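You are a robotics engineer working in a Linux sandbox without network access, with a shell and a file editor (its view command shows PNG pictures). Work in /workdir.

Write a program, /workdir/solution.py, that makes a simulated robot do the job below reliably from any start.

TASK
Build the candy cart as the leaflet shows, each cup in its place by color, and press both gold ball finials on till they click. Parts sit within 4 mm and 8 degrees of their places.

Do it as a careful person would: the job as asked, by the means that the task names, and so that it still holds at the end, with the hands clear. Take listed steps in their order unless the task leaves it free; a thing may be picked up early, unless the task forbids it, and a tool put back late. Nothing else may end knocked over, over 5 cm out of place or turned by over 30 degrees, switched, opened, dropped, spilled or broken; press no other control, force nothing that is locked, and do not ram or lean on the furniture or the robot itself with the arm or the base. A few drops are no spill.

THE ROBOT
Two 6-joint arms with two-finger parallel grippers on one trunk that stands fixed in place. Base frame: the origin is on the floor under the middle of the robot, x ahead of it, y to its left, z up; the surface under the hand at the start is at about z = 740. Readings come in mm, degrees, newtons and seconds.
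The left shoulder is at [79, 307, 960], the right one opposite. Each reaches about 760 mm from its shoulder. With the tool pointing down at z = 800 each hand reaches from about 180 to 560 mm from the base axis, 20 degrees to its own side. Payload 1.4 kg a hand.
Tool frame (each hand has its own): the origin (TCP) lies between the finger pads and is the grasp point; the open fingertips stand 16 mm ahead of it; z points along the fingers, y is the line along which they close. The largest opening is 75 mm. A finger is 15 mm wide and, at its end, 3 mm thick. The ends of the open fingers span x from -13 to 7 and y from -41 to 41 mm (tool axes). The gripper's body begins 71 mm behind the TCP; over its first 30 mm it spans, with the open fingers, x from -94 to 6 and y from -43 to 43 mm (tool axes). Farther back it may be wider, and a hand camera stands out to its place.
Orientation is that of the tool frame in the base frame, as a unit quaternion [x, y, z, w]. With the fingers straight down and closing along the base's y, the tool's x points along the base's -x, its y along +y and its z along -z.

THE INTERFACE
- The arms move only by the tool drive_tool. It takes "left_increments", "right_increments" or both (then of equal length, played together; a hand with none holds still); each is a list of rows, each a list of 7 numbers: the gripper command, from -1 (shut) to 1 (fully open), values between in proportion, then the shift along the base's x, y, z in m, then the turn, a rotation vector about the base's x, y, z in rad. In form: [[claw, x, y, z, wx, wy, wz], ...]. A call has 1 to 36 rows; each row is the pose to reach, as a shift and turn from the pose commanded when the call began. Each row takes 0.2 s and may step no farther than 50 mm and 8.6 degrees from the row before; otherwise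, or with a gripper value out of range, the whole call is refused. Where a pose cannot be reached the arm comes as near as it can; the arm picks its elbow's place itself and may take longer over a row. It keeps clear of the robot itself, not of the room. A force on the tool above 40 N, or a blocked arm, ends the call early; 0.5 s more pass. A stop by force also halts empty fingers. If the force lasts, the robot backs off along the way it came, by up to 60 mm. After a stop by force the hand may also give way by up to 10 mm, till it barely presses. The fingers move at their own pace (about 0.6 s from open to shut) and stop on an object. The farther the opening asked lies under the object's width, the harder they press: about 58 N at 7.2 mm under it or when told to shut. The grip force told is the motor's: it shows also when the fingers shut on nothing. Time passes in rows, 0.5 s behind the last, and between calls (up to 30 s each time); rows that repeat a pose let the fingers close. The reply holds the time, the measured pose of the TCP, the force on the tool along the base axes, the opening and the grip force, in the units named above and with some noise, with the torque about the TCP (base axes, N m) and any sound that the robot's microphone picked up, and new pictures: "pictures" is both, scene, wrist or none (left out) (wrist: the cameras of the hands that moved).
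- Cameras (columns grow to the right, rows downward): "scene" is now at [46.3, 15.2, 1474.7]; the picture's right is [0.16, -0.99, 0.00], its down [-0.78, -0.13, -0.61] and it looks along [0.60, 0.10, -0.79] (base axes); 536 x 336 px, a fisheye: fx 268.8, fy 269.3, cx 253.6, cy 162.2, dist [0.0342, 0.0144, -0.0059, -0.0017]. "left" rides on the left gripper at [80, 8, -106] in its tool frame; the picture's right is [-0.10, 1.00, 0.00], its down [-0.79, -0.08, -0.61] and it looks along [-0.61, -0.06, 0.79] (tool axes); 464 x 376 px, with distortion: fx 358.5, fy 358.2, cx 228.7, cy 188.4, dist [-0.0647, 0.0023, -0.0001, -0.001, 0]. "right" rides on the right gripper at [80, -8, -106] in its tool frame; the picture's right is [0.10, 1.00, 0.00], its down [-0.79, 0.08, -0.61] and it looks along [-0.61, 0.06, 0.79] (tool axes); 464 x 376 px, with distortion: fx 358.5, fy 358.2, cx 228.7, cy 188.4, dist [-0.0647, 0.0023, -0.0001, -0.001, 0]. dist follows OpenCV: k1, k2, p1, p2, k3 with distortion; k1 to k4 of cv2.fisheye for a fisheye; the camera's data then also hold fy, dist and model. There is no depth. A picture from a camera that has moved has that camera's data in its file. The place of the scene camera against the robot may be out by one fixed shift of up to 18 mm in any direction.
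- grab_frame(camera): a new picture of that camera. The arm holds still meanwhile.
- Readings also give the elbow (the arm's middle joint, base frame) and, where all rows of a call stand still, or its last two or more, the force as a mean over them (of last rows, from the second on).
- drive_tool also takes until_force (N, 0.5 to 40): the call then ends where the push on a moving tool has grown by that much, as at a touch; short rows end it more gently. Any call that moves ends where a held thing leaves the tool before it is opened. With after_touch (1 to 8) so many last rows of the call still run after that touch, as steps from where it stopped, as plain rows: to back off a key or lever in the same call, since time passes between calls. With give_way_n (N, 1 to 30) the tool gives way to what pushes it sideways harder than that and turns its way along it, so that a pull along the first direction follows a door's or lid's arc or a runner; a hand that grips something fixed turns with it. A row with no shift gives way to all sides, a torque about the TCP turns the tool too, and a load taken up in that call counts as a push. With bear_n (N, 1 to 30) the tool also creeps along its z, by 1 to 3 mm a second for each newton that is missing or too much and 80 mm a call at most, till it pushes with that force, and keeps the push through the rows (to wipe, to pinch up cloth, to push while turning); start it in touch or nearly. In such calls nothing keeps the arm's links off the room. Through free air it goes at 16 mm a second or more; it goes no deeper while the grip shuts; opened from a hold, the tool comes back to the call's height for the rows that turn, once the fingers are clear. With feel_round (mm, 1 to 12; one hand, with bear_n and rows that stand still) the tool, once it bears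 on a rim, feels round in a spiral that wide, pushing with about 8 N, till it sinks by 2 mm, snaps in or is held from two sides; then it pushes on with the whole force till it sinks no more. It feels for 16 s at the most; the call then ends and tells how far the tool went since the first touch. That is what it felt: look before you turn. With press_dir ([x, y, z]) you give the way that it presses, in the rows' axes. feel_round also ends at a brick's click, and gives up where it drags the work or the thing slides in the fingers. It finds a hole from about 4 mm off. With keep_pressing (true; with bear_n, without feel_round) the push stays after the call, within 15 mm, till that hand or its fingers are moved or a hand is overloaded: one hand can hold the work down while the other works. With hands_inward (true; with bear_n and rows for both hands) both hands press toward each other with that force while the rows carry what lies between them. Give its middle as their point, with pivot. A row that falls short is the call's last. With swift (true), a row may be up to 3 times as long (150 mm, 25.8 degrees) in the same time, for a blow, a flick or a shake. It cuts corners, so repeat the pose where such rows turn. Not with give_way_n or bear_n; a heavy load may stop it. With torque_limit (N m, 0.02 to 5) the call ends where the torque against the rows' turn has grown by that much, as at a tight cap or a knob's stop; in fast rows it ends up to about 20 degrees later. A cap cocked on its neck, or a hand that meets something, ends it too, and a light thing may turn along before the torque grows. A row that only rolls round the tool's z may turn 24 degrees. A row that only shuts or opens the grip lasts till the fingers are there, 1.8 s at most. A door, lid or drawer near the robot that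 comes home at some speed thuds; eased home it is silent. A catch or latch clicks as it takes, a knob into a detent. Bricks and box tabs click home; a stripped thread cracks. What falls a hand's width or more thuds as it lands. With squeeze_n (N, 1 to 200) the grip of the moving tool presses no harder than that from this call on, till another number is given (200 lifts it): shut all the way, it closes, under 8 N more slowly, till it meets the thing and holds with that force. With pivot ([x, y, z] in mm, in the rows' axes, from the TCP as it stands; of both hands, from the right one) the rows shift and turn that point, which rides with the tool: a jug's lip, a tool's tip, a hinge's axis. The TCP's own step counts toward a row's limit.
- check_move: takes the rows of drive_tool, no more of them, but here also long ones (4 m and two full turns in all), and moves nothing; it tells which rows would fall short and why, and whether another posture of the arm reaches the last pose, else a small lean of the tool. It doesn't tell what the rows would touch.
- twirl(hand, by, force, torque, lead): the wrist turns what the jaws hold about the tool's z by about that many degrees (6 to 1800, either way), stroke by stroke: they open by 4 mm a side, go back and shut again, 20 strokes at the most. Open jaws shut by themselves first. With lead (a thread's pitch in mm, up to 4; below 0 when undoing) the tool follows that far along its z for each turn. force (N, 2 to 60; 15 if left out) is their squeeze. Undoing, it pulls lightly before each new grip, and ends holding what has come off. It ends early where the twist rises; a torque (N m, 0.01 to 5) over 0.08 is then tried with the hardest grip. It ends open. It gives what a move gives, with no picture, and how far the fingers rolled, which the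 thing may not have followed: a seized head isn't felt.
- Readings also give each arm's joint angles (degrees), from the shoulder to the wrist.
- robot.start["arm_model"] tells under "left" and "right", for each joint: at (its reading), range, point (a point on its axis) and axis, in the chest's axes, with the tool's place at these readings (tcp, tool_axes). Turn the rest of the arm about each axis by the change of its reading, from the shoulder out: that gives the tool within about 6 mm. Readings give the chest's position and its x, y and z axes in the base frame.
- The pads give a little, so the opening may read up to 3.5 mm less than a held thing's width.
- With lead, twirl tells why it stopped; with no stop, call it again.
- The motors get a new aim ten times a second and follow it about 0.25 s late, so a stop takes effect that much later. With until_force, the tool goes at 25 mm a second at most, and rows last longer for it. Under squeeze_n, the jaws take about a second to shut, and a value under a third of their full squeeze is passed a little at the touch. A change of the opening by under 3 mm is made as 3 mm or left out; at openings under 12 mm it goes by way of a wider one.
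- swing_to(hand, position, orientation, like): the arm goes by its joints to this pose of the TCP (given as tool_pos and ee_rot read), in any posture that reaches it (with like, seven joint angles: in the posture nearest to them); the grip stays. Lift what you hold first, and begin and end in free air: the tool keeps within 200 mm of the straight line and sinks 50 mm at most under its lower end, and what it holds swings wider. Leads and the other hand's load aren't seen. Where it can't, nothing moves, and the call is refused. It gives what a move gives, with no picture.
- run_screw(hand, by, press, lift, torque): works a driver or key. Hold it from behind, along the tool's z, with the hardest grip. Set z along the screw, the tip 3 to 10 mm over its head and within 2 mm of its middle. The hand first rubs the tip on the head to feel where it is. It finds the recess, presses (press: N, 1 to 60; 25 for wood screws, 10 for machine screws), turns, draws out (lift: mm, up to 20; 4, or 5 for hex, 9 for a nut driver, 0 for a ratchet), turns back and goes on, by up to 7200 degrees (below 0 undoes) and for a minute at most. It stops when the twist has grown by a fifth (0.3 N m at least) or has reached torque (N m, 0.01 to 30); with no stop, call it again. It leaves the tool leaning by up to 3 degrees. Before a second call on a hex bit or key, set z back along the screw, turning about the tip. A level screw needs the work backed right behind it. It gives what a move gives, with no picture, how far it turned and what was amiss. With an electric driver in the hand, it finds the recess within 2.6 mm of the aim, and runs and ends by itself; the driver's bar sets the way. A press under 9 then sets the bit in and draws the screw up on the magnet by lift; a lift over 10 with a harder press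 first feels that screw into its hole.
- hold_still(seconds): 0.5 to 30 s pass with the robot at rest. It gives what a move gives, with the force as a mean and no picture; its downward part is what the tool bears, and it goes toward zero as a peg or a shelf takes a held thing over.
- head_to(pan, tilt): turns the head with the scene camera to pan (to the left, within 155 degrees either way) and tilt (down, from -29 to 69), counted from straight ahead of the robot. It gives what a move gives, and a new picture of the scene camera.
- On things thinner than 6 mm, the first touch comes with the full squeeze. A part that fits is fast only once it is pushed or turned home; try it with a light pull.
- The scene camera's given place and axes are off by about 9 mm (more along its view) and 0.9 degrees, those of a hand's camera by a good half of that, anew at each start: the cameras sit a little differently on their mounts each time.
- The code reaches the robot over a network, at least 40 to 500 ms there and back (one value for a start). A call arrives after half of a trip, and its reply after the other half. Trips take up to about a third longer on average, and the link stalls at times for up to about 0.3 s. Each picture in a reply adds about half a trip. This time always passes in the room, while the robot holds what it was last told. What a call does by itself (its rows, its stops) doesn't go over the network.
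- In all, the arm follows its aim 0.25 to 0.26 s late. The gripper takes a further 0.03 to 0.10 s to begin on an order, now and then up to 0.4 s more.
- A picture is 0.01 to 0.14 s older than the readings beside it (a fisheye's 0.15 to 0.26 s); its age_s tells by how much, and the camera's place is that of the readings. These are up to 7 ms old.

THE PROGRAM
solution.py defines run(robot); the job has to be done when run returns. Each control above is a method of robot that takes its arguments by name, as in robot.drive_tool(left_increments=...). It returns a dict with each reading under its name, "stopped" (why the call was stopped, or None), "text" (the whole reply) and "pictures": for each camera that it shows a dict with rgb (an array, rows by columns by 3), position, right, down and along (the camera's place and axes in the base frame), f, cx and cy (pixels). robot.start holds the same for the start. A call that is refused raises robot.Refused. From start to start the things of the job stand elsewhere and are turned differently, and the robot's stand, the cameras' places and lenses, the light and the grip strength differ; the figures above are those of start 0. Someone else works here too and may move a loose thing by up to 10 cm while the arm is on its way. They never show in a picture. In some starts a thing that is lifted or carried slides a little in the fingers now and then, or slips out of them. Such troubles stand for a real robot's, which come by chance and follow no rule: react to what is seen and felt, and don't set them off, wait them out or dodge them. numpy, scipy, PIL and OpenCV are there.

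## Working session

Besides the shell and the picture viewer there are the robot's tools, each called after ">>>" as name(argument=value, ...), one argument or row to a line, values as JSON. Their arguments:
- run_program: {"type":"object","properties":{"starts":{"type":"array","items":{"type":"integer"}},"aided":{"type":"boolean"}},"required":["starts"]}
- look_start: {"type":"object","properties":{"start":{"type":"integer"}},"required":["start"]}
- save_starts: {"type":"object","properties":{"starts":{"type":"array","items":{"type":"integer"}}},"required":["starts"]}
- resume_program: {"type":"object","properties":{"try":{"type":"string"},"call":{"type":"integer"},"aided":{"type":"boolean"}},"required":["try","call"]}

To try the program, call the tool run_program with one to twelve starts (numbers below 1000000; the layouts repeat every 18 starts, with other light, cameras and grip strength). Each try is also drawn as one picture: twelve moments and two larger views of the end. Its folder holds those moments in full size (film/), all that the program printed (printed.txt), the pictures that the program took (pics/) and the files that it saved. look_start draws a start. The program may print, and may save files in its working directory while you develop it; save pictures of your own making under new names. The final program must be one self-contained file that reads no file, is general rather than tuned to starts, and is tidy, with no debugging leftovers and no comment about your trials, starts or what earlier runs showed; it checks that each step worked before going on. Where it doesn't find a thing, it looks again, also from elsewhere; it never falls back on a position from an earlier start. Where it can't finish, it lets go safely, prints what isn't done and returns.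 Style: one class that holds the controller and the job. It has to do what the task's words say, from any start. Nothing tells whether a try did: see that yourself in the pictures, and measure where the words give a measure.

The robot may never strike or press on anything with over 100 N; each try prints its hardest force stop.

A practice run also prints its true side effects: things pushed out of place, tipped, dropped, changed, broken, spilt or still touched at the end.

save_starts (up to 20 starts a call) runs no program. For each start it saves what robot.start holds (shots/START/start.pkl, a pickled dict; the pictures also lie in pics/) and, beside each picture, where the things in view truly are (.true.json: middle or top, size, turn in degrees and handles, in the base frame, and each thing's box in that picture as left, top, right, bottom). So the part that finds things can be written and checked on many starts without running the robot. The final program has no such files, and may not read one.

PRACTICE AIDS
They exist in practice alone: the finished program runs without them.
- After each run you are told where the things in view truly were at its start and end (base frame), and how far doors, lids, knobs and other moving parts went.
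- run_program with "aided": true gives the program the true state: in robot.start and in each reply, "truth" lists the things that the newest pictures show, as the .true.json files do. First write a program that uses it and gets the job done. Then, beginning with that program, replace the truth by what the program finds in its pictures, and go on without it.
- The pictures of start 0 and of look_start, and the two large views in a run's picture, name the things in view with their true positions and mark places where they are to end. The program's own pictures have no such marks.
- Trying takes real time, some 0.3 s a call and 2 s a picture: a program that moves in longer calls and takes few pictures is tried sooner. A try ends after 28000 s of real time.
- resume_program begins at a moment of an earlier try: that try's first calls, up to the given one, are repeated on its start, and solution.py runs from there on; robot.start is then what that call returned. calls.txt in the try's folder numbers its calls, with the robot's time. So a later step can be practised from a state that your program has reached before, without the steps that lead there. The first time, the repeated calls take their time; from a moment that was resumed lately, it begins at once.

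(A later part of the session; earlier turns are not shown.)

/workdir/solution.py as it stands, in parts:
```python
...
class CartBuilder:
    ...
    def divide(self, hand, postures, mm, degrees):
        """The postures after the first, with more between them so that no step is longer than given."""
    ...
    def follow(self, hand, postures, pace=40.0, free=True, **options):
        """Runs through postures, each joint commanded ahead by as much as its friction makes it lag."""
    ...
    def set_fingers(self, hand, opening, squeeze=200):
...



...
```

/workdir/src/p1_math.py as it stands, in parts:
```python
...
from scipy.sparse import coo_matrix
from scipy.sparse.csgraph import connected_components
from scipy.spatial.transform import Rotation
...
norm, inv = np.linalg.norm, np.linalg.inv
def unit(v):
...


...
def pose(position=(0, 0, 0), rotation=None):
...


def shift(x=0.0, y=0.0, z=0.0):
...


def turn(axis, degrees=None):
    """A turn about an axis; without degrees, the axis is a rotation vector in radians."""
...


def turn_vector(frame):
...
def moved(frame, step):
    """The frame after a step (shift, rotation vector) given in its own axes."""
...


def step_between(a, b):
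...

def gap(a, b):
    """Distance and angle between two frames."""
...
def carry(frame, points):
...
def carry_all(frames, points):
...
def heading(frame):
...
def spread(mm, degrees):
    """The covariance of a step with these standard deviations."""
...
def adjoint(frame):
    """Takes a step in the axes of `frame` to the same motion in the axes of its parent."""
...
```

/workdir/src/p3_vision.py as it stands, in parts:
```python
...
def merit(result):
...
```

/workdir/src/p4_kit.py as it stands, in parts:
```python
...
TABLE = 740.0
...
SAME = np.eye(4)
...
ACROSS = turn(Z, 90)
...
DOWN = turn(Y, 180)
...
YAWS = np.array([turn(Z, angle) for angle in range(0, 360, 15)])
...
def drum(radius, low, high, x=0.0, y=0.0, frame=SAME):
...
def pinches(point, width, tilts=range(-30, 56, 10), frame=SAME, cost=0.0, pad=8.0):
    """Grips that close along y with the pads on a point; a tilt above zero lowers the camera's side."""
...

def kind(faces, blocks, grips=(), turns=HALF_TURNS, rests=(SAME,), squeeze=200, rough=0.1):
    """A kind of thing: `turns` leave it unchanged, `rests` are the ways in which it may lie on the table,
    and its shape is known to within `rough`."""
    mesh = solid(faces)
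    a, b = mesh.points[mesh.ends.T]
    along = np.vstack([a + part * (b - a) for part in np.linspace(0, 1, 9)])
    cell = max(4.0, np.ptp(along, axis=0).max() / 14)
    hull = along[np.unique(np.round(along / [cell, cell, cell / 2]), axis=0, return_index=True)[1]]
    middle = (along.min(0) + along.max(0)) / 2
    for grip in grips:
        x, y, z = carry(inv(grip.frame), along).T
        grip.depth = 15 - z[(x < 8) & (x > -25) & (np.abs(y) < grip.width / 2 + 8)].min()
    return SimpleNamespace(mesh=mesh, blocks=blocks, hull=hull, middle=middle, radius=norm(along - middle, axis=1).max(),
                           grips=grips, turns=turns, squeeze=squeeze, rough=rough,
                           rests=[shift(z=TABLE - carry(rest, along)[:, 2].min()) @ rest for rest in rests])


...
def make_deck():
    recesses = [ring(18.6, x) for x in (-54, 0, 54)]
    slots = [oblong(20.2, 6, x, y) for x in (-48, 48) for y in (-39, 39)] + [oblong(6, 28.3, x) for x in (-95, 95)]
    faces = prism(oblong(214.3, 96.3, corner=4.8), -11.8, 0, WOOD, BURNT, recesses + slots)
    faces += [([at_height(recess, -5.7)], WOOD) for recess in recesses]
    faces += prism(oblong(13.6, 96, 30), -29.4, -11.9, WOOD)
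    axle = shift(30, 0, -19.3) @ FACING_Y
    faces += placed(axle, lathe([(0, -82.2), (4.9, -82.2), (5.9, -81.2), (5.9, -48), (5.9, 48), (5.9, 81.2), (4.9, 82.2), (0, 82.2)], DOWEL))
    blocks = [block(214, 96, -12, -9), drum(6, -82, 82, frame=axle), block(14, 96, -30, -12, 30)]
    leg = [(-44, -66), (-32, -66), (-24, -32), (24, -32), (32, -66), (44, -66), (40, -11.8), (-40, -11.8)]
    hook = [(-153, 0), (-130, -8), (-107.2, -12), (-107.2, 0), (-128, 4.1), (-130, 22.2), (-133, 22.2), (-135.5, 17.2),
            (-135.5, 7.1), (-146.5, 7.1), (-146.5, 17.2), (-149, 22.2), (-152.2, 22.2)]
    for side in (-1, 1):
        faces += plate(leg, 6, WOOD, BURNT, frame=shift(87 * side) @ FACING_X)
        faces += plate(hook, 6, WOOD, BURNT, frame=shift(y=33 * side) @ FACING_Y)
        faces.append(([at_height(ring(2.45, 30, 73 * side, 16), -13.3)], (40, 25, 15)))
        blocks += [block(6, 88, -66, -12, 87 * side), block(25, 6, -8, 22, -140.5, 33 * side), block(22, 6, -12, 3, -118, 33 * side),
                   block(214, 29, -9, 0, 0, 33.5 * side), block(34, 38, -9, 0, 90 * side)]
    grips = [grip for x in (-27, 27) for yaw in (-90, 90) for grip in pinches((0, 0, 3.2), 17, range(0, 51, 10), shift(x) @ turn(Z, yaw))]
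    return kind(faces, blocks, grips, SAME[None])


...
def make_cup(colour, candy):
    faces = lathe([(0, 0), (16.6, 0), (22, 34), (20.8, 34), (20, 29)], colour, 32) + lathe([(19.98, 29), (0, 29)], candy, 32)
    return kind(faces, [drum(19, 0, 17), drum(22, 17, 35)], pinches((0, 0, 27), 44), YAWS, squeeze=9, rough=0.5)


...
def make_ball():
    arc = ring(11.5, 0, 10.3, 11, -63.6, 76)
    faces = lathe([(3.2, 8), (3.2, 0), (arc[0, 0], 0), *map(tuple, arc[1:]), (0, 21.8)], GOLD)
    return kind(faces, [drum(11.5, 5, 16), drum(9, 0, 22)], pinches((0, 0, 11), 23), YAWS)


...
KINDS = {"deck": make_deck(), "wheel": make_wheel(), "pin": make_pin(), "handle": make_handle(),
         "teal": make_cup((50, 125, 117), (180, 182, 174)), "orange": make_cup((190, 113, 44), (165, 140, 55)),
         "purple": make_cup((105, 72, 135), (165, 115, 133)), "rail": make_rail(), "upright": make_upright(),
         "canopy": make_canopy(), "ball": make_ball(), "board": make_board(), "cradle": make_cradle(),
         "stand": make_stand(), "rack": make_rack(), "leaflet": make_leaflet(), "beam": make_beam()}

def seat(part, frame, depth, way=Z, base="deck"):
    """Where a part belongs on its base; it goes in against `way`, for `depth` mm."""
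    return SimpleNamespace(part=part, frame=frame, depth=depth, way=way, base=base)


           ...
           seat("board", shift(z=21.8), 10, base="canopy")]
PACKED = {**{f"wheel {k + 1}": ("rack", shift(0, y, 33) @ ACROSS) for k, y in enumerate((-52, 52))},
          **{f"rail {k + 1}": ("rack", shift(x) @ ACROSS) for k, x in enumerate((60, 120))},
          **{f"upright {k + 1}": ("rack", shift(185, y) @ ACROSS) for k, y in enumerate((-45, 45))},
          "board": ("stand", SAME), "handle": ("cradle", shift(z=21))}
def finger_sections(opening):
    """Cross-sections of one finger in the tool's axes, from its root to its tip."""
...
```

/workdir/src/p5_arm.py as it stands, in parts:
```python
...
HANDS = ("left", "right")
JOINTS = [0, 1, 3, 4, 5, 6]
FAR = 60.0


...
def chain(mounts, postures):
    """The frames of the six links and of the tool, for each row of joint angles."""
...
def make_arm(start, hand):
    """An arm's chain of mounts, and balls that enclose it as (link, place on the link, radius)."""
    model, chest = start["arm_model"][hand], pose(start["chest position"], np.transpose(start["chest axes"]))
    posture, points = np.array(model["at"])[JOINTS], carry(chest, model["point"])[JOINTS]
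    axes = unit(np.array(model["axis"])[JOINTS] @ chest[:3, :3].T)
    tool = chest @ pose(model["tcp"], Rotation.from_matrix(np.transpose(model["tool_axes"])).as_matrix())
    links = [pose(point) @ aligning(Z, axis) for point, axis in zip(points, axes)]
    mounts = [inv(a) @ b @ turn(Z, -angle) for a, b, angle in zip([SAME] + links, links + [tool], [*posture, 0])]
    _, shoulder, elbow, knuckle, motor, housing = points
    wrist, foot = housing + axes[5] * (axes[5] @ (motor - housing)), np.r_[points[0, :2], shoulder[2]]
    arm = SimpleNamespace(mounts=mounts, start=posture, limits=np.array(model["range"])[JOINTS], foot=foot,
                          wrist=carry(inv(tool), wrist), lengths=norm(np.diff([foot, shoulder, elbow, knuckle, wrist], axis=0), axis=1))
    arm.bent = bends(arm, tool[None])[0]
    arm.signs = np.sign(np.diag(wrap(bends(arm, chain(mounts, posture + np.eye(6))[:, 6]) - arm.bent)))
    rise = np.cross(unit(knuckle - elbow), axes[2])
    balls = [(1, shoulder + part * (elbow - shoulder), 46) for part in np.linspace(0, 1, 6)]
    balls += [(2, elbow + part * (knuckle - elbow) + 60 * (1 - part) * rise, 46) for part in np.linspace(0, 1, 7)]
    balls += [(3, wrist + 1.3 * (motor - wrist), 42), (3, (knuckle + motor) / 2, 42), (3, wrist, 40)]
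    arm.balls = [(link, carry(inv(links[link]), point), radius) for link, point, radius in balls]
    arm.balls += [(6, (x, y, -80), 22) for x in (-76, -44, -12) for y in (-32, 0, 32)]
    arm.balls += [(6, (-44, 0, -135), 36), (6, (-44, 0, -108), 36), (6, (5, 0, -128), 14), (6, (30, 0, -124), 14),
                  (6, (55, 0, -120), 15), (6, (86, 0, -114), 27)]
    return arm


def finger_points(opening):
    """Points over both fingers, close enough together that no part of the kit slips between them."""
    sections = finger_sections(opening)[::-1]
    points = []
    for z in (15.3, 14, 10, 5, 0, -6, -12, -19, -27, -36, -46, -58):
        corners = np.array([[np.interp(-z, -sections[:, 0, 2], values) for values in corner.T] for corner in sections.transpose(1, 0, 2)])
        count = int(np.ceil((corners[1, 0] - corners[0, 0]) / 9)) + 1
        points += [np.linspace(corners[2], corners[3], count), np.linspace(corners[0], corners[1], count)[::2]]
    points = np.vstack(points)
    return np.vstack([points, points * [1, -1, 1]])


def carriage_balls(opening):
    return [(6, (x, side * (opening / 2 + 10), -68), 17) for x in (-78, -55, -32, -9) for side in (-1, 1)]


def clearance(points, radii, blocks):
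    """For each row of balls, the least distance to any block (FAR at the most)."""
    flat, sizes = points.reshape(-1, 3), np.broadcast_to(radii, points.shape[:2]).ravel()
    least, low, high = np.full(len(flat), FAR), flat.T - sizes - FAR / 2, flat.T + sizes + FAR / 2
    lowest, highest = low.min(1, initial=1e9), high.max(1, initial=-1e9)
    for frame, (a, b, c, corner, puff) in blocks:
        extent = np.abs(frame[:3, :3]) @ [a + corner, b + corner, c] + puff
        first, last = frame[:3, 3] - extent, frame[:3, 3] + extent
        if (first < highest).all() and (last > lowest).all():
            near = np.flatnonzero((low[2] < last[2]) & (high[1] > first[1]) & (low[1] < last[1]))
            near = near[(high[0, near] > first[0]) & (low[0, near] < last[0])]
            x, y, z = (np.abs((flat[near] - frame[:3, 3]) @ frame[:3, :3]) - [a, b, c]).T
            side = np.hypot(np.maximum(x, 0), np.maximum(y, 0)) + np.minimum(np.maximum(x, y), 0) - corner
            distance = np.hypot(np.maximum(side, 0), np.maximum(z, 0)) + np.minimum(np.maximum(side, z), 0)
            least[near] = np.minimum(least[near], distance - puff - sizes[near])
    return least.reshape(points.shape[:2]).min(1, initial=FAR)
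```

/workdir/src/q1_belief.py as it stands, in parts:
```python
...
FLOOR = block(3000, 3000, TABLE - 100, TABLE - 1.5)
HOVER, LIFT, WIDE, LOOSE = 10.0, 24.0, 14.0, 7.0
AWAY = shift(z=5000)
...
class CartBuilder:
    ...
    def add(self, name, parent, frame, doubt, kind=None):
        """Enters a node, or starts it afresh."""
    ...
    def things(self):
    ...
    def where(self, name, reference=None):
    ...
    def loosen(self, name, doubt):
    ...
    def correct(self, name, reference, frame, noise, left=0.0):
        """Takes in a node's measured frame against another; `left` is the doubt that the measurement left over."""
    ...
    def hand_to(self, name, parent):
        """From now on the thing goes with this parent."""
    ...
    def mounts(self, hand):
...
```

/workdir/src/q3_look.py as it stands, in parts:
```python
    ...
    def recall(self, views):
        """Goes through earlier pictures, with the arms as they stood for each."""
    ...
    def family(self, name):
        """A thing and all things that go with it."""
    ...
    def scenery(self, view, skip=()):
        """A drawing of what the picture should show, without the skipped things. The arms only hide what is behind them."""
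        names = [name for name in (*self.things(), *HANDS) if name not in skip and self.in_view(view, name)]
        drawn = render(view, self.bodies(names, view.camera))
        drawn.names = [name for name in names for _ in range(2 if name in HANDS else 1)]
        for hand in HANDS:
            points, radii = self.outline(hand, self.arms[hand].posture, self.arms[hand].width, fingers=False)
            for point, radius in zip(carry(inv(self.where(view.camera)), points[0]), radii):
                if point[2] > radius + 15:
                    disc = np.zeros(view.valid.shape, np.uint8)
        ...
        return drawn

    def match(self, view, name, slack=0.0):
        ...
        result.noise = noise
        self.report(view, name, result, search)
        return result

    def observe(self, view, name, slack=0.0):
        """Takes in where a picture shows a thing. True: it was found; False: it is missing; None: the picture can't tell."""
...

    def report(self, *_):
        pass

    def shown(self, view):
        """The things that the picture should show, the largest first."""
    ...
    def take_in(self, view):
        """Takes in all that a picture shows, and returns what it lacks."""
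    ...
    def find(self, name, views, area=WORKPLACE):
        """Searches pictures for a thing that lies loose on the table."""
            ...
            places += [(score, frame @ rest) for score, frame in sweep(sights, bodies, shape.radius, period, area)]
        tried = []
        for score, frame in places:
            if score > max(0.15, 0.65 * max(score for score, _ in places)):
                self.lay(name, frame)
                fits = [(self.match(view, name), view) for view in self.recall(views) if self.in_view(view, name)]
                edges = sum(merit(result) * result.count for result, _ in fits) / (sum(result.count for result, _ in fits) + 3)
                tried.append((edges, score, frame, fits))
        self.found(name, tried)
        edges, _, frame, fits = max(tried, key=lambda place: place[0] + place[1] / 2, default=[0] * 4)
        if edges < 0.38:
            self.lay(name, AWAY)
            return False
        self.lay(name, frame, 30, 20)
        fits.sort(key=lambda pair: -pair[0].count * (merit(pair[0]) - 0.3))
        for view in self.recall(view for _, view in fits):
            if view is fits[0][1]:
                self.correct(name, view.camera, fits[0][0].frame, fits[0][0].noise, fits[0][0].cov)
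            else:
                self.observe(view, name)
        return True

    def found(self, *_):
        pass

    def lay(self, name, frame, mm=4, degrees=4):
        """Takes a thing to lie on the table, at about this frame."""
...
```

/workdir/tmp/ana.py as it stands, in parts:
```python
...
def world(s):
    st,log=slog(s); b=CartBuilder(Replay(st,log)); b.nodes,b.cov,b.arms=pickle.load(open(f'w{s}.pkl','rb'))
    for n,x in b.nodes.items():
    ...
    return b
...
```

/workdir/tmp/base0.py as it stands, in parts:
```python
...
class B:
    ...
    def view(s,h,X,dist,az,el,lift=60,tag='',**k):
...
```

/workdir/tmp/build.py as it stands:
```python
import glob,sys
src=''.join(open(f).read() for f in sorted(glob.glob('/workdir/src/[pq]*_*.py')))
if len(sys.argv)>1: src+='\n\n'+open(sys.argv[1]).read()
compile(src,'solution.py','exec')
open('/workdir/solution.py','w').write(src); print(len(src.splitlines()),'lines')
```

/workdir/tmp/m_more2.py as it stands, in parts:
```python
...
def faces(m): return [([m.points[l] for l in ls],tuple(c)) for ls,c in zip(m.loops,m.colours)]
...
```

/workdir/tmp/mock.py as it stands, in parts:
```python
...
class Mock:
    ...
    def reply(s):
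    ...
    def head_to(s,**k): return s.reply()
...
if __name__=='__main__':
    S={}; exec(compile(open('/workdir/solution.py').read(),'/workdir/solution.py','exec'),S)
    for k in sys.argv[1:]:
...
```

```bash
cd /workdir/tmp && python3 - <<'E'
p='/workdir/src/p5_arm.py'; s=open(p).read()
a=s.index("    arm.balls += [(6, (x, y, -80)"); b=s.index("def clearance(")
s=s[:a]+'''    return arm


@functools.cache
def gripper_balls(opening):
    """Balls that enclose the gripper and its camera, with points over the fingers: their places and their radii."""
    balls = [(x, y, -80, 22) for x in (-76, -44, -12) for y in (-32, 0, 32)]
    balls += [(x, side * (opening / 2 + 10), -68, 17) for x in (-78, -55, -32, -9) for side in (-1, 1)]
    balls += [(-44, 0, -135, 36), (-44, 0, -108, 36), (5, 0, -128, 14), (30, 0, -124, 14), (55, 0, -120, 15), (86, 0, -114, 27)]
    sections = finger_sections(opening)[::-1]
    for z in (15.3, 14, 10, 5, 0, -6, -12, -19, -27, -36, -46, -58):
        corners = np.array([[np.interp(-z, -sections[:, 0, 2], values) for values in corner.T] for corner in sections.transpose(1, 0, 2)])
        count = int(np.ceil((corners[1, 0] - corners[0, 0]) / 9)) + 1
        points = np.vstack([np.linspace(corners[2], corners[3], count), np.linspace(corners[0], corners[1], count)[::2]])
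        balls += [(x, side * y, z, 0) for x, y, z in points for side in (-1, 1)]
    return np.array(balls)[:, :3], np.array(balls)[:, 3]


def grip_stations(shape, frame, out):
    """Tool frames by grip and turn for a thing at a frame: on it, drawn back from it, and with it moved by `out`."""
    tools = frame @ shape.turns[None] @ np.array([grip.frame for grip in shape.grips])[:, None]
    backs = np.array([[shift(z=-part * (grip.depth + HOVER)) for part in (0, 0.35, 1)] for grip in shape.grips])
    lifts = np.array([pose(part * out) for part in (0.5, 1)])
    return np.concatenate([tools[:, :, None] @ backs[:, None], lifts @ tools[:, :, None]], 2)


def penalty(margin):
    """The cost of keeping only so many mm or degrees from a limit."""
    return np.where(margin > 1, 4 / np.maximum(margin, 1), np.inf)


def crowding(shape, frame, stations, blocks, play, wanted=True):
    """The cost of how near the gripper, opened by `play`, comes to blocks at the stations of each grip and turn."""
    costs, own = np.full(stations.shape[:2], np.inf), [(frame @ place, size) for place, size in shape.blocks]
    for width in {grip.width for grip in shape.grips}:
        chosen = np.isinf(costs) & wanted & np.array([grip.width == width for grip in shape.grips])[:, None]
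        places, radii = gripper_balls(round(min(width + play, 75)))
        points = carry_all(stations[chosen].reshape(-1, 4, 4), places)
        touching = clearance(points, radii, own).reshape(-1, 5)[:, :3].min(1) < 1
        costs[chosen] = penalty(clearance(points, radii, blocks).reshape(-1, 5).min(1) * ~touching)
    return costs


'''+s[b:]
s=s.replace("FAR = 60.0\n","FAR, HOVER = 60.0, 10.0\n").replace("    return least.reshape(points.shape[:2]).min(1, initial=FAR)","    return least.reshape(points.shape[:2]).min(1)")
open(p,'w').write(s)
p='/workdir/src/p1_math.py'; s=open(p).read(); open(p,'w').write("import functools\n"+s)
p='/workdir/src/q1_belief.py'; s=open(p).read(); s=s.replace("HOVER, LIFT, WIDE, LOOSE = 10.0, 24.0","LIFT, WIDE, LOOSE = 24.0"); open(p,'w').write(s)
p='/workdir/src/q3_look.py'; s=open(p).read()
s=s.replace("""            points, radii = self.outline(hand, self.arms[hand].posture, self.arms[hand].width, fingers=False)
            for point, radius in zip(carry(inv(self.where(view.camera)), points[0]), radii):
                if point[2] > radius + 15:""","""            for point, radius in self.balls(hand):
                point = carry(inv(self.where(view.camera)), point)
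                if radius and point[2] > radius + 15:""")
open(p,'w').write(s)
p='/workdir/src/p4_kit.py'; s=open(p).read()
a=s.index("def seat("); b=s.index("PACKED = ")
s=s[:a]+'''def seat(frame, depth, way=Z, base="deck"):
    """Where a part belongs on its base; it goes in against `way`, for `depth` mm."""
    return SimpleNamespace(frame=frame, depth=depth, way=way, base=base, out=way * (depth + 10))


LEAFLET = {"wheel": [seat(shift(30, 57 * side, -19.3), 33, side * Y) for side in (-1, 1)],
           "pin": [seat(shift(30, 73 * side, -24.4), 11) for side in (-1, 1)],
           "handle": [seat(shift(-141, 0, 11.9), 15)],
           **{cup: [seat(shift(x, 0, -5.7), 6)] for cup, x in (("teal", -54), ("orange", 0), ("purple", 54))},
           "rail": [seat(shift(y=39 * side), 11) for side in (-1, 1)],
           "upright": [seat(shift(95 * side) @ ACROSS, 11) for side in (-1, 1)],
           "canopy": [seat(shift(z=112.1), 17)],
           "ball": [seat(shift(95 * side, 0, 5.7), 11, base="canopy") for side in (-1, 1)],
           "board": [seat(shift(z=21.8), 10, base="canopy")]}
NAMES = {part: [part] if len(seats) == 1 else [part + " 1", part + " 2"] for part, seats in LEAFLET.items()}
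'''+s[b:]
open(p,'w').write(s)
E
cat > ../src/q4_plan.py <<'E'
    # ------------------------------------------------------------ planning

    def outline(self, hand, postures, opening=None):
        """Balls that enclose an arm at these postures, and its gripper at an opening: their places and their radii."""
        frames = chain(self.mounts(hand), postures)
        parts = [(carry_all(frames[:, link], place[None]), [radius]) for link, place, radius in self.arms[hand].balls]
        if opening is not None:
            places, radii = gripper_balls(round(opening))
            parts.append((carry_all(frames[:, 6], places), radii))
        return np.concatenate([points for points, _ in parts], 1), np.concatenate([radii for _, radii in parts])

    def balls(self, hand):
        points, radii = self.outline(hand, self.arms[hand].posture, self.arms[hand].width)
        return list(zip(points[0], radii))

    def layout(self):
        """The frames of all things that no hand holds."""
        held = [member for hand in HANDS for member in self.family(hand)]
        return {name: self.where(name) for name in self.things() if name not in held}

    def blocks(self, layout, skip=None):
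        return [FLOOR] + [(frame @ place, size) for name, frame in layout.items() if name != skip
                          for place, size in self.nodes[name].kind.blocks]

    def options(self, hand, name, frame, out, layout, play):
        """The cost of each grip at each turn of a thing at a frame, where it is to be taken or left."""
        shape, blocks = self.nodes[name].kind, self.blocks(layout, name)
        stations = grip_stations(shape, frame, out)
        postures, room = self.postures(hand, stations)
        costs = penalty(room.reshape(stations.shape[:3]).min(2)) + [[grip.cost / 2] for grip in shape.grips]
        costs += crowding(shape, frame, stations, blocks, play, np.isfinite(costs))
        good = np.isfinite(costs)
        postures = postures.reshape(*costs.shape, 5, 6)[good][:, ::2].reshape(-1, 6)
        costs[good] += penalty(clearance(*self.outline(hand, postures), blocks).reshape(-1, 3).min(1))
        return costs

    def best_way(self, name, goal, out, layout):
        """The best way to bring a thing to a goal in one grip."""
        shape, best = self.nodes[name].kind, SimpleNamespace(cost=np.inf)
        for hand in HANDS:
            take = self.options(hand, name, layout[name], LIFT * Z, layout, WIDE)
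            leave = self.options(hand, name, goal, out, layout, LOOSE) if np.isfinite(take).any() else take
            for grip, takes, leaves in zip(shape.grips, take, leave):
                if takes.min() + leaves.min() < best.cost:
                    taken, left = shape.turns[takes.argmin()], shape.turns[leaves.argmin()]
                    best = SimpleNamespace(cost=takes.min() + leaves.min(), hand=hand, name=name, grip=grip,
                                           hold=taken @ grip.frame, turned=left @ inv(taken))
        return best

    def pairing(self, names, seats, layout):
        """Shares like parts among their seats: the cost, and the pairs (name, seat) in their best order."""
        plans = []
        for order in itertools.permutations(names):
            cost, then = 0, dict(layout)
            for name, place in zip(order, seats):
                base = then[place.base]
                cost += min(self.best_way(name, base @ place.frame, base[:3, :3] @ place.out, then).cost, DETOUR)
                then[name] = base @ place.frame
            plans.append((cost, list(zip(order, seats))))
        return min(plans, key=lambda plan: plan[0])

    def site_costs(self, sites, part, seats, cart, layout):
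        """What a step of the leaflet would cost in reach, with the deck at each of the sites."""
        shape, names = KINDS[part], NAMES.get(part, [part])
        table = np.full((len(sites), len(names), len(seats)), np.inf)
        takes = {hand: np.array([self.options(hand, name, layout[name], LIFT * Z, layout, WIDE).min(1) for name in names]) for hand in HANDS}
        for k, place in enumerate(seats):
            frame = cart.get(place.base, shift(z=TABLE + 66)) @ place.frame
            stations = grip_stations(shape, frame, place.out)
            snug = crowding(shape, frame, stations, self.blocks(cart), LOOSE)
            for hand, take in takes.items():
                grips, turns = np.nonzero(np.isfinite(snug) & np.isfinite(take).any(0)[:, None])
                if len(grips):
                    room = self.postures(hand, sites[:, None, None] @ stations[grips, turns][:, 2::2])[1]
                    costs = penalty(room.reshape(len(sites), -1, 2).min(2)) + snug[grips, turns]
                    table[:, :, k] = np.minimum(table[:, :, k], (costs[:, None] + take[:, grips]).min(2))
            cart[names[k]] = frame
        table = np.minimum(table, DETOUR)
        return np.minimum(np.einsum("kii->k", table), np.einsum("kii->k", table[:, ::-1]))

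    def choose_site(self):
        """The place for the deck from which the arms reach all seats best."""
        layout, high = self.layout(), shift(z=TABLE + 66)
        here = shift(*layout["deck"][:2, 3]) @ turn(Z, heading(layout["deck"]))
        sites = np.array([here] + [shift(x, y) @ turn(Z, yaw) for x in range(270, 520, 20) for y in range(-140, 160, 20) for yaw in range(0, 360, 15)])
        rims = [carry(place.frame @ pose(part * place.out), KINDS["wheel"].hull) for place in LEAFLET["wheel"] for part in (0, 0.5, 1)]
        footprint = np.vstack(rims + [KINDS["deck"].hull])
        footprint = carry(high, footprint[np.unique(np.round(footprint / 12), axis=0, return_index=True)[1]])
        costs = 3 * penalty(clearance(carry_all(sites, footprint), 0, self.blocks(layout, "deck")[1:]) - 5)
        cart = {}
        for part, seats in {"deck": [seat(SAME, LIFT)], **LEAFLET}.items():
            alive = np.flatnonzero(costs < costs.min() + 2 * DETOUR)
            costs[np.setdiff1d(np.arange(len(sites)), alive)] = np.inf
            costs[alive] += self.site_costs(sites[alive], part, seats, cart, layout) * ((alive > 0) | (part != "deck"))
        return sites, costs

E
sed -i 's/^LIFT, WIDE/DETOUR = 20.0\nLIFT, WIDE/' ../src/q1_belief.py
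cat > ana3.py <<'E'
from ana import *
for s in map(int,sys.argv[1:]):
    b=world(s); L0=b.layout(); t=time.time(); sites,costs=b.choose_site(); t=time.time()-t; out=[]; tried=[]
    for k in np.argsort(costs):
        if len(tried)>=4: break
        if any(np.all(np.less(gap(sites[k],o),(35,25))) for o in tried): continue
        tried.append(sites[k]); D=sites[k]@shift(z=806); L=dict(L0); cs={'deck':b.best_way('deck',D,LIFT*Z,L).cost if k else 0}; L['deck']=D
        for part,seats in LEAFLET.items():
            cs[part],pairs=b.pairing(NAMES[part],seats,L)
            for n,p in pairs: L[n]=L[p.base]@p.frame
        out.append(f"({D[0,3]:.0f},{D[1,3]:.0f},{heading(D):.0f}) {costs[k]:.0f}>{sum(cs.values()):.0f} "+','.join(f'{n}{c:.0f}' for n,c in cs.items() if c>7))
    print(s,round(t),'here',costs[0].round(),' | '.join(out),flush=True)
E
export OMP_NUM_THREADS=1 OPENBLAS_NUM_THREADS=1; timeout 500 python3 ana3.py 2 9 
```

```text
Traceback (most recent call last):
  File "/workdir/tmp/ana3.py", line 3, in <module>
    b=world(s); L0=b.layout(); t=time.time(); sites,costs=b.choose_site(); t=time.time()-t; out=[]; tried=[]
                                                          ~~~~~~~~~~~~~^^
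  File "/workdir/tmp/_cls.py", line 401, in choose_site
    costs[alive] += self.site_costs(sites[alive], part, seats, cart, layout) * ((alive > 0) | (part != "deck"))
                    ~~~~~~~~~~~~~~~^^^^^^^^^^^^^^^^^^^^^^^^^^^^^^^^^^^^^^^^^
  File "/workdir/tmp/_cls.py", line 373, in site_costs
    takes = {hand: np.array([self.options(hand, name, layout[name], LIFT * Z, layout, WIDE).min(1) for name in names]) for hand in HANDS}
                             ~~~~~~~~~~~~^^^^^^^^^^^^^^^^^^^^^^^^^^^^^^^^^^^^^^^^^^^^^^^^^^
  File "/workdir/tmp/_cls.py", line 341, in options
    costs[good] += penalty(clearance(*self.outline(hand, postures), blocks).reshape(-1, 3).min(1))
                                      ~~~~~~~~~~~~^^^^^^^^^^^^^^^^
  File "/workdir/tmp/_cls.py", line 313, in outline
    parts = [(carry_all(frames[:, link], place[None]), [radius]) for link, place, radius in self.arms[hand].balls]
                                         ~~~~~^^^^^^
TypeError: tuple indices must be integers or slices, not NoneType
```

```bash
cd /workdir/tmp && sed -i "s/b.nodes,b.cov,b.arms=pickle.load/b.nodes,b.cov,_=pickle.load/" ana.py && export OMP_NUM_THREADS=1 OPENBLAS_NUM_THREADS=1; timeout 500 python3 ana3.py 2 9 
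```

```text
2 11 here inf (290,-80,90) 22>inf deckinf | (310,-20,165) 22>25  | (330,40,180) 22>44 handle20 | (330,80,180) 22>44 handle20
9 14 here inf (310,-20,165) 21>24  | (290,-20,-90) 21>inf deckinf,pin22 | (330,20,180) 21>43 handle20 | (330,60,180) 22>43 handle20
```

```bash
cd /workdir/tmp && export OMP_NUM_THREADS=1 OPENBLAS_NUM_THREADS=1; timeout 560 python3 ana3.py 0 1 3 4 5 6 7 8 > o1.txt 2>&1 & timeout 560 python3 ana3.py 10 11 12 13 14 15 16 17 > o2.txt 2>&1; wait; cat o1.txt o2.txt
```

```text
0 27 here 41.0 (350,-40,-30) 40>45 pin23 | (370,0,-60) 41>43 pin23 | (364,-6,-103) 41>42 pin23 | (370,-20,135) 41>43 pin23
1 36 here inf (330,0,0) 22>41 pin22 | (370,40,30) 22>41 pin22 | (390,0,180) 22>23  | (410,60,-150) 22>24 
3 22 here 59.0 (290,80,180) 22>42 handle20 | (330,80,-30) 22>43 handle20 | (370,100,0) 22>43 handle20 | (290,-60,180) 22>60 pin22,purple20
4 10 here inf (290,-40,180) 22>24  | (290,0,180) 22>24  | (290,60,180) 22>24  | (370,120,0) 22>62 pin22,handle20
5 25 here inf (290,-80,180) 21>24  | (310,40,-150) 21>42 handle20 | (290,-40,180) 21>23  | (290,40,180) 22>43 handle20
6 36 here inf (290,-80,180) 23>24  | (310,80,-150) 23>43 handle20 | (290,-40,180) 23>24  | (290,0,180) 23>24 
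7 30 here 43.0 (290,-20,180) 23>44 purple20 | (370,120,0) 23>44 handle20 | (370,80,0) 23>45 handle20 | (290,140,180) 24>44 handle20
8 18 here inf (290,-20,90) 22>26  | (310,-20,-165) 23>inf deckinf | (330,20,180) 23>26  | (350,60,-165) 24>45 handle20
10 20 here 40.0 (290,-20,180) 21>41 pin22 | (290,40,180) 21>42 pin22 | (370,80,0) 22>43 handle20 | (290,120,180) 22>43 handle20
11 27 here 44.0 (310,80,-150) 21>42 handle20 | (290,-20,180) 22>25  | (290,20,180) 22>24  | (290,60,180) 22>25 
12 13 here inf (330,0,180) 21>43 handle20 | (330,40,180) 22>43 handle20 | (310,-40,165) 22>25  | (350,0,75) 22>45 handle20
13 28 here 24.0 (290,100,90) 22>43 handle20 | (370,0,105) 22>42 ball23 | (330,-20,0) 22>23  | (410,120,0) 22>44 handle20
14 35 here 41.0 (390,-40,-75) 39>41 pin22 | (410,-20,-30) 39>60 pin22,handle20 | (410,-20,0) 40>61 pin22,handle20 | (410,20,-15) 40>61 pin22,handle20
15 7 here inf (290,20,90) 21>24  | (310,80,165) 22>44 pin22 | (290,40,150) 22>43 board20 | (310,120,165) 22>25 
16 19 here inf (290,40,-90) 39>inf deckinf,pin22 | (410,80,-15) 41>62 pin22,handle20 | (370,60,-45) 41>80 pin22,handle20,board20 | (430,20,0) 41>45 pin22
17 52 here 23.0 (350,0,-15) 21>41 handle20 | (390,0,165) 21>23  | (350,-20,30) 21>40 pin22 | (370,-20,-60) 21>23 
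```

```bash
cd /workdir/tmp && python3 - <<'E'
p='/workdir/src/q3_look.py'; s=open(p).read()
s=s.replace("        self.report(view, name, result, search)\n","").replace("    def report(self, *_):\n        pass\n\n","").replace("        self.found(name, tried)\n","").replace("    def found(self, *_):\n        pass\n\n","")
a=s.index("    def lay(")
s=s[:a]+'''    def flat_doubt(self, frame, mm, degrees):
        """The doubt of a thing at a frame that may have slid and turned on a level top."""
        level = adjoint(pose(rotation=frame[:3, :3].T))
        return level @ spread((mm, mm, 0.1), (0.05, 0.05, degrees)) @ level.T

    def lay(self, name, frame, mm=4, degrees=4):
        """Takes a thing to lie on the table, at about this frame."""
        self.add(name, None, frame, self.flat_doubt(frame, mm, degrees), KINDS[name.split()[0]])

    def look(self, camera, *names):
        """Takes a picture in, the named things first. Returns what it tells of each of these."""
        view = self.snap(camera)
        seen = [self.observe(view, name) for name in names]
        for name in self.shown(view):
            if name not in names:
                self.observe(view, name)
        return seen

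    def stance(self, hand, swing, reach, height, tilt, lean=0, roll=0):
        """A tool frame, given from the arm's foot and mirrored for the right arm."""
        side = 1 if hand == "left" else -1
        return (shift(*self.arms[hand].foot[:2]) @ turn(Z, -side * swing) @ shift(reach, 0, height)
                @ turn(X, side * lean) @ turn(Y, -tilt) @ DOWN @ turn(Z, side * roll))

    def park(self, hand):
        self.go(hand, self.stance(hand, *PARK))

    def survey(self):
        """Looks over the table with all three cameras, and finds the kit."""
        for hand in HANDS:
            self.park(hand)
        self.note(self.robot.head_to(pan=0, tilt=55))
        views = [self.snap("scene")]
        for hand in HANDS:
            for stance in SURVEY[hand]:
                self.go(hand, self.stance(hand, *stance))
                views.append(self.snap(hand))
                self.observe(views[-1], hand)
            self.park(hand)
        for name in LARGE + SMALL:
            self.lay(name, AWAY)
        for name, (holder, frame) in PACKED.items():
            self.add(name, holder, frame, spread(0.7, (1, 13 if "wheel" in name else 0.5, 0.5)), KINDS[name.split()[0]])
        for name in LARGE:
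            self.find(name, views[:1])
        for view in self.recall(views[1:]):
            self.take_in(view)
        for name in SMALL:
            self.find(name, views)

'''
open(p,'w').write(s)
p='/workdir/src/q1_belief.py'; s=open(p).read()
s=s.replace("AWAY = ","""LARGE = ["leaflet", "rack", "deck", "canopy"]
SMALL = ["stand", "cradle", "teal", "orange", "purple", *NAMES["ball"], *NAMES["pin"]]
PARK = (-60, 230, 990, 0)
SURVEY = {"left": [(-5, 260, 935, -15, 0, 0), (10, 365, 965, 0, -8, 20), (42, 380, 960, 0, 10, -15),
                   (66, 290, 935, -12, 0, 10), (33, 230, 935, -18, -8, -10)],
          "right": [(-25, 225, 935, -18, 0, 10), (-15, 370, 965, 0, -8, 20), (18, 400, 950, 2, 0, -20),
                    (48, 380, 960, 0, 10, 10), (62, 260, 935, -15, 0, 10), (22, 200, 935, -20, 0, -20)]}
AWAY = """); open(p,'w').write(s)
p='/workdir/src/p4_kit.py'; s=open(p).read()
s=s.replace("""seat(shift(95 * side, 0, 5.7), 11, base="canopy")""","""seat(shift(95 * side, 0, 117.8), 11)""")
open(p,'w').write(s)
p='/workdir/src/p1_math.py'; s=open(p).read()
s=s.replace("import connected_components","import connected_components, dijkstra"); open(p,'w').write(s)
E
cat >> ../src/q4_plan.py <<'E'
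    def load(self, hand):
        """The thing in a hand, or None."""
        return next((name for name in self.things() if self.nodes[name].parent == hand), None)

    def margins(self, hand, postures, blocks):
        """How far an arm and its load keep from blocks at these postures; a cup may not tip, either."""
        arm, name = self.arms[hand], self.load(hand)
        free = clearance(*self.outline(hand, postures, max(arm.opening, arm.width)), blocks)
        if name:
            shape, frames = self.nodes[name].kind, chain(self.mounts(hand), postures)[:, 6] @ self.where(name, hand)
            free = np.minimum(free, clearance(carry_all(frames, shape.hull), 0, blocks))
            free[frames[:, 2, 2] < np.cos(np.radians(shape.tips))] = -FAR
        return free

    def route(self, hand, goal, margin):
        """Postures that lead to a goal and keep a margin from everything, or None."""
        arm, other = self.arms[hand], HANDS[hand == "left"]
        blocks = self.blocks(self.layout()) + [(pose(point), [0, 0, 0, 0, radius + 10]) for point, radius in self.balls(other) if radius]
        line, vias = chain(self.mounts(hand), np.linspace(arm.posture, goal, 5))[:, 6], []
        for tool, up, back, tip in itertools.product(line, (0, 25, 60, 110, 170), (0, 60, 140), (0, 18, 40)):
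            outward = unit([*(tool[:2, 3] - arm.foot[:2]), 0])
            vias.append(pose(tool[:3, 3] + up * Z - back * outward) @ turn(np.cross(outward, Z), tip) @ pose(rotation=tool[:3, :3]))
        vias, room = self.postures(hand, vias + list(line[::4] @ shift(z=-30)))
        vias, at_ends = vias[room > 2], self.margins(hand, np.array([arm.posture, goal]), blocks)

        def clear(postures):
            away = norm(chain(self.mounts(hand), postures)[:, 6, None, :3, 3] - line[::4, :3, 3], axis=2)
            return self.margins(hand, postures, blocks) > np.minimum((np.minimum(at_ends, 12) - 2 + away / 5).min(1), margin)

        stops = np.vstack([arm.posture, goal, vias[clear(vias)] if len(vias) else vias])
        lengths = norm((stops[:, None] - stops) * [1, 1, 1, 0.6, 0.5, 0.3], axis=2) + 5
        checked = set()
        while len(checked) < 400:
            before, path = dijkstra(lengths, indices=0, return_predecessors=True)[1], [1]
            if before[1] < 0:
                break
            while path[0]:
                path.insert(0, before[path[0]])
            for a, b in zip(path, path[1:]):
                if (a, b) not in checked and not clear(np.array(self.divide(hand, stops[[a, b]], 12, 3))).all():
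                    lengths[a, b] = lengths[b, a] = np.inf
                checked.add((a, b))
            if np.isfinite(lengths[path[:-1], path[1:]]).all():
                return stops[path[1:]]
        return None

    def go(self, hand, tool):
        """Takes the tool to a frame, round whatever is in the way."""
        (goal,), (room,) = self.postures(hand, tool)
        for margin in (25, 12) if room > 0 else ():
            path = self.route(hand, goal, margin)
            if path is not None:
                self.expect(not self.follow(hand, np.repeat(path, 2, axis=0))["halted"], f"the {hand} arm was held up")
                return
        self.expect(False, f"the {hand} arm has no free way")

E
cat > ../src/q5_hand.py <<'E'
    # ------------------------------------------------------------ taking and leaving

    def expect(self, condition, trouble):
        if not condition:
            raise RuntimeError(trouble)

    def glide(self, hand, tools, pace, **options):
        """Takes the tool through frames in straight lines."""
        frames, last = [], self.where(hand)
        for tool in np.reshape(tools, (-1, 4, 4)):
            step = step_between(last, tool)
            frames += [moved(last, part * step) for part in np.linspace(0, 1, int(norm(step[:3]) / 12) + 2)[1:]]
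            last = tool
        postures, room = self.postures(hand, frames)
        self.expect(room.min() > -3, f"the {hand} arm can't reach")
        return self.follow(hand, np.clip(postures, *(self.arms[hand].limits + [0.3, -0.3]).T), pace, **options)

    def creep(self, hand, tool, back, point=(0, 0, 0), within=0.4):
        """Comes to a tool frame from `back`, and again with the miss taken off, till a point on the tool is met."""
        trim = np.zeros(3)
        for _ in range(6):
            self.glide(hand, pose(trim + back) @ tool, 8)
            self.glide(hand, pose(trim) @ tool, 3)
            miss = carry(tool, point) - carry(self.where(hand), point)
            miss -= unit(back) * (unit(back) @ miss)
            if norm(miss) < within:
                break
            trim += 0.7 * miss
        return trim

    def take(self, way):
        """Grips a thing and lifts it free."""
        hand, name, grip, shape = way.hand, way.name, way.grip, self.nodes[way.name].kind
        self.set_fingers(hand, grip.width + WIDE)
        self.go(hand, self.where(name) @ way.hold @ shift(z=-grip.depth - HOVER))
        self.loosen(name, self.flat_doubt(self.where(name), 0.5, 0.3))
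        self.expect(self.look(hand, name)[0], f"the {name} isn't where it was")
        tool = self.where(name) @ way.hold
        trim = self.creep(hand, tool @ shift(z=-grip.depth - 2), -8 * tool[:3, 2], within=1.0)
        self.look(hand, name)
        self.glide(hand, pose(trim) @ self.where(name) @ way.hold, 4, free=False)
        self.set_fingers(hand, 0, shape.squeeze)
        self.expect(abs(self.arms[hand].width + 1 - grip.width) < 3, f"the fingers missed the {name}")
        self.hand_to(name, hand)
        self.loosen(name, spread(0.7, 1))
        self.centre(way)
        self.glide(hand, pose(LIFT * Z) @ self.where(hand), 5, free=False)
        self.expect(self.look(hand, name)[0] is not False, f"the {name} isn't in the hand")

    def centre(self, way):
        """Takes in that the fingers hold a thing between them, and flat if it has flat faces."""
        step = step_between(SAME, self.where(way.name, way.hand) @ way.hold)
        flat = self.nodes[way.name].kind.flat
        frame = moved(SAME, step * [1, 0, 1, 1 - flat, 1, 1 - flat]) @ inv(way.hold)
        noise = spread((50, 0.15, 50), (0.3, 30, 0.3) if flat else 30)
        self.correct(way.name, way.hand, frame, adjoint(way.hold) @ noise @ adjoint(way.hold).T)

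    def aim(self, way, place, out=0.0):
        """The tool frame that holds a thing so far out of its seat."""
        return self.where(place.base) @ pose(out * place.way) @ place.frame @ way.turned @ self.where(way.hand, way.name)

    def offset(self, name, place):
        """How far a thing is out of its seat along its way in and across it, and by how many degrees it is turned."""
        frames = self.where(name, place.base) @ self.nodes[name].kind.turns
        frame = frames[np.einsum("kij,ij->k", frames[:, :3, :3], place.frame[:3, :3]).argmax()]
        miss, twist = frame[:3, 3] - place.frame[:3, 3], np.degrees(turn_vector(inv(place.frame) @ frame))
        return miss @ place.way, norm(np.cross(miss, place.way)), norm(twist * self.nodes[name].kind.shows)

    def insert(self, way, place):
        """Brings the thing in the hand into its seat."""
        hand, name = way.hand, way.name
        self.go(hand, self.aim(way, place, place.depth + 10))
        self.look(hand, place.base, name)
        for attempt in range(4):
            out = self.where(place.base)[:3, :3] @ place.way
            for _ in range(3):
                trim = self.creep(hand, self.aim(way, place, place.depth + 2.5), 8 * out, self.where(name, hand)[:3, 3])
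                self.look(hand, place.base, name)
                if self.offset(name, place)[1] < 0.6:
                    break
            self.glide(hand, pose(trim) @ self.aim(way, place, -1.5), 2.5, free=False)
            self.loosen("deck", self.flat_doubt(self.where("deck"), 2, 1))
            self.loosen(name, spread(0.7, 1))
            self.centre(way)
            self.look(hand, place.base, name)
            if self.offset(name, place)[0] < 1.5:
                return
            self.glide(hand, self.aim(way, place, place.depth + 4), 4, free=False)
            self.loosen("deck", self.flat_doubt(self.where("deck"), 2, 1))
            self.look(hand, place.base, name)
        self.expect(False, f"the {name} won't go in")

    def leave(self, way, base):
        """Lets go of a thing, and draws the hand back."""
        hand, name = way.hand, way.name
        self.follow(hand, [self.arms[hand].posture], free=False)
        self.hand_to(name, base)
        self.set_fingers(hand, way.grip.width + LOOSE)
        self.glide(hand, self.where(hand) @ shift(z=-way.grip.depth - HOVER), 5, free=False)

    def fit_part(self, name, place):
        base = self.where(place.base)
        way = self.best_way(name, base @ place.frame, base[:3, :3] @ place.out, self.layout())
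        self.expect(np.isfinite(way.cost), f"no arm can fit the {name}")
        self.make_room(way.hand)
        self.take(way)
        self.insert(way, place)
        self.leave(way, place.base)
        self.loosen("deck", self.flat_doubt(self.where("deck"), 1, 0.5))
        self.loosen(name, spread(1, 1.5))
        self.look(way.hand, place.base, name)

    def make_room(self, hand):
        other = HANDS[hand == "left"]
        if gap(self.where(other), self.stance(other, *PARK))[0] > 30:
            self.park(other)

    def set_down(self, name, frame):
        """Moves a thing to another place on the table."""
        way = self.best_way(name, frame, LIFT * Z, self.layout())
        self.expect(np.isfinite(way.cost), f"no arm can move the {name}")
        self.make_room(way.hand)
        self.take(way)
        place = seat(frame, 0, base=None)
        self.go(way.hand, self.aim(way, place, LIFT))
        self.look(way.hand, name)
        self.glide(way.hand, self.aim(way, place, -1.5), 3, free=False)
        self.leave(way, None)
        self.lay(name, frame @ way.turned, 3, 2)
        self.expect(self.look(way.hand, name)[0], f"the {name} doesn't stand where it was put")

E
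python3 - <<'E'
p='/workdir/src/p4_kit.py'; s=open(p).read()
s=s.replace("squeeze=200, rough=0.1):","squeeze=200, rough=0.1, flat=1, tips=180):")
s=s.replace("grips=grips, turns=turns, squeeze=squeeze, rough=rough,","grips=grips, turns=turns, squeeze=squeeze, rough=rough, flat=flat, tips=tips,\n                           shows=1 - np.abs(unit(turn_vector(turns[2]))) if len(turns) > 2 else 1,")
s=s.replace("squeeze=9, rough=0.5)","squeeze=9, rough=0.5, flat=0, tips=15)").replace("pinches((0, 0, 11), 23), YAWS)","pinches((0, 0, 11), 23), YAWS, flat=0)").replace("return kind(faces, blocks, grips, SAME[None])","return kind(faces, blocks, grips, SAME[None], tips=12)")
open(p,'w').write(s)
p='/workdir/src/q4_plan.py'; s=open(p).read()
s=s.replace("""        cart = {}
        for part""","""        columns = [drum(radius + 10, TABLE, TABLE + 200, *(carry(layout[name], point))[:2]) for name in layout
                   if name.split()[0] in ("pin", "ball", "handle", "teal", "orange", "purple")
                   for radius, point in [(self.nodes[name].kind.radius, self.nodes[name].kind.middle)]]
        costs += np.clip(25 - clearance(carry_all(sites, footprint), 0, columns), 0, 50) / 10
        cart = {}
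        for part""").replace("costs.min() + 2 * DETOUR","costs.min() + 1.2 * DETOUR")
s=s.replace("""        return sites, costs
""","""        tried = []
        while len(tried) < 12 and np.isfinite(costs.min()) and sum(cost < costs.min() + 8 for cost, _ in tried) < 2:
            site = sites[costs.argmin()]
            costs[(norm(sites[:, :3, 3] - site[:3, 3], axis=1) < 35) & (sites[:, :2, 0] @ site[:2, 0] > 0.9)] = np.inf
            stays = np.allclose(site, here)
            tried.append((self.rehearse(None if stays else site @ high, layout), None if stays else site @ high))
        return min(tried, key=lambda pair: pair[0], default=(0, None))[1]

    def rehearse(self, site, layout):
        \"\"\"The cost of the whole job, with the deck first moved to a site.\"\"\"
        cost, layout = 0, dict(layout)
        if site is not None:
            cost, layout["deck"] = self.best_way("deck", site, LIFT * Z, layout).cost, site
        for part, seats in LEAFLET.items() if np.isfinite(cost) else ():
            more, pairs = self.pairing(NAMES[part], seats, layout)
            layout.update({name: layout[place.base] @ place.frame for name, place in pairs})
            cost += more
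        return cost
""")
open(p,'w').write(s)
E
cat > x_dev.py <<'E'
import pickle, json, os, time, traceback
np.set_printoptions(precision=1, suppress=True, linewidth=200)
CFG = json.load(open('/workdir/tmp/cfg.json'))
class Proxy:
    def __init__(s, robot, n=0): s.r = robot; s.n = n; s.start = robot.start; s.Refused = robot.Refused; s.last = robot.start; s.t = 0
    def __getattr__(s, k):
        f = getattr(s.r, k)
        def g(**kw):
            r = f(**kw); s.n += 1; s.last = r; s.t = r.get('t', s.t)
            if r.get('stopped') or any('sound' in x or 'heard' in x or 'reach' in x for x in r): s.log('  !!', r.get('stopped'), {x: r[x] for x in r if 'sound' in x or 'heard' in x or 'reach' in x})
            return r
        return g
    def log(s, *a):
        with open('dbg.txt', 'a') as f: print(f'[{s.n}]', *a, file=f)
class Dev(CartBuilder):
    def save(s, tag):
        d = {k: v for k, v in s.__dict__.items() if k not in ('robot', 'nodes')}
        d['nodes'] = {n: SimpleNamespace(**{**x.__dict__, 'kind': bool(x.kind)}) for n, x in s.nodes.items()}
        pickle.dump(d, open(f'{tag}.pkl', 'wb'))
    def mark(s, what): s.robot.log('==', what, f't={s.robot.t:.0f}'); s.save(f'ck{s.robot.n}')
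    def restore(s, path):
        s.__dict__.update(pickle.load(open(path, 'rb')))
        for n, x in s.nodes.items(): x.kind = KINDS[n.split()[0]] if x.kind else None
    def snap(s, camera):
        v = super().snap(camera); n = s.robot.n
        pickle.dump(s.robot.last, open(f'pic{n}.pkl', 'wb')); s.save(f'pre{n}'); return v
    def look(s, camera, *names):
        s.notes = []; r = super().look(camera, *names); s.robot.log(' look', camera[0], ' '.join(s.notes)); s.notes = None; s.save(f'post{s.robot.n}'); return r
    def match(s, view, name, slack=0.0):
        r = super().match(view, name, slack)
        if getattr(s, 'notes', None) is not None and (len(s.notes) < 2 or r.count >= 20 and merit(r) < .42):
            s.notes.append(f'{name}:{r.score:.2f}/{r.count}/{r.strain:.0f}/{norm(step_between(s.where(name, view.camera), r.frame)[:3]):.1f}')
        return r
    def offset(s, name, place):
        r = super().offset(name, place); s.robot.log('  offset', np.array(r), s.where(name, place.base)[:3, 3] - place.frame[:3, 3]); return r
    def creep(s, hand, tool, back, point=(0, 0, 0), within=0.4):
        n = s.robot.n; r = super().creep(hand, tool, back, point, within)
        s.robot.log('  creep', s.robot.n - n, 'trim', r, 'miss', carry(s.where(hand), point) - carry(tool, point), f'{gap(tool, s.where(hand))[1]:.1f}deg'); return r
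    def take(s, way):
        T = s.where(way.name) @ way.hold
        s.robot.log(' take', way.name, way.hand, f'w{way.grip.width} cost {way.cost:.1f} tilt {np.degrees(np.arccos(-T[2, 2])):.0f} at', T[:3, 3]); super().take(way)
        s.robot.log('  held', s.arms[way.hand].width, step_between(SAME, s.where(way.name, way.hand) @ way.hold) * [1, 1, 1, 57.3, 57.3, 57.3])
    def fit_part(s, name, place): s.mark(f'fit {name} {place.frame[:3, 3]}'); return super().fit_part(name, place)
    def set_down(s, name, frame): s.mark(f'set_down {name} {frame[:3, 3]} {heading(frame):.0f}'); return super().set_down(name, frame)
def make(robot):
    if 'arm_model' in robot.start: return Dev(Proxy(robot)), False
    b = Dev.__new__(Dev); b.robot = Proxy(robot, CFG['call']); b.restore(f"/workdir/runs/{CFG['try']}/ck{CFG['call']}.pkl"); return b, True
def run(robot):
    b, resumed = make(robot); t = time.time()
    try:
        if not resumed:
            b.survey(); b.mark('surveyed'); site = b.choose_site()
            if site is not None: b.set_down('deck', site)
        for part, seats in LEAFLET.items():
            if part not in CFG['parts']: continue
            names = [n for n in NAMES[part] if b.nodes[n].parent not in ('deck', 'canopy')]
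            free = [p for p in seats if not any(norm(b.where(n, p.base)[:3, 3] - p.frame[:3, 3]) < 20 for n in NAMES[part] if n not in names)]
            for name, place in b.pairing(names, free, b.layout())[1]: b.fit_part(name, place)
        b.mark('end')
    except Exception:
        b.robot.log(traceback.format_exc()[-700:])
    b.robot.log('real', round(time.time() - t))
E
echo '{"parts":["wheel"]}' > cfg.json; python3 build.py x_dev.py
cat > dry.py <<'E'
"""dry run on the mock with the surveyed belief, no pictures"""
import sys,pickle,os,time,numpy as np
from mock import Mock
S={}; exec(compile(open('/workdir/solution.py').read(),'/workdir/solution.py','exec'),S); globals().update(S)
os.makedirs('/tmp/dry',exist_ok=True); os.chdir('/tmp/dry')
class Dry(Dev):
    def save(s,t): pass
    def look(s,c,*n): return [True]*len(n)
    def survey(s):
        nodes,s.cov,_=pickle.load(open(f'/workdir/tmp/w{K}.pkl','rb')); s.nodes=nodes
        for n,x in s.nodes.items(): x.kind=KINDS[n.split()[0]] if x.kind else None
        s.note(s.robot.r.reply())
        for h in HANDS: s.arms[h].lag*=0; s.park(h)
    def take(s,way): s.gw=way.grip.width; super().take(way)
    def note(s,r):
        for h in HANDS:
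            if r[h+'_width']<1: r[h+'_width']=s.gw-1
        return super().note(r)
S['Dev']=Dry; S['CFG']['parts']=list(LEAFLET)
for K in sys.argv[1:]:
    open('dbg.txt','w').close(); m=Mock(S,pickle.load(open(f'/workdir/shots/{K}/start.pkl','rb'))); run(m); t=open('dbg.txt').read()
    print(K,m.calls,m.rows,[l for l in t.splitlines() if 'set_down' in l][:1],' '.join(t.splitlines()[-3:]) if 'Error' not in t else [l for l in t.splitlines() if '==' in l][-1]+'\n'+t[-400:],flush=True)
E
python3 dry.py 1
```

```text
1547 lines
1 250 1950 ['[2] == set_down deck [430.  60. 806.] 30 t=5'] [246]   offset [-1.5  0.2  0. ] [ 0.  -0.2 -1.5] [249] == end t=390 [249] real 61
```

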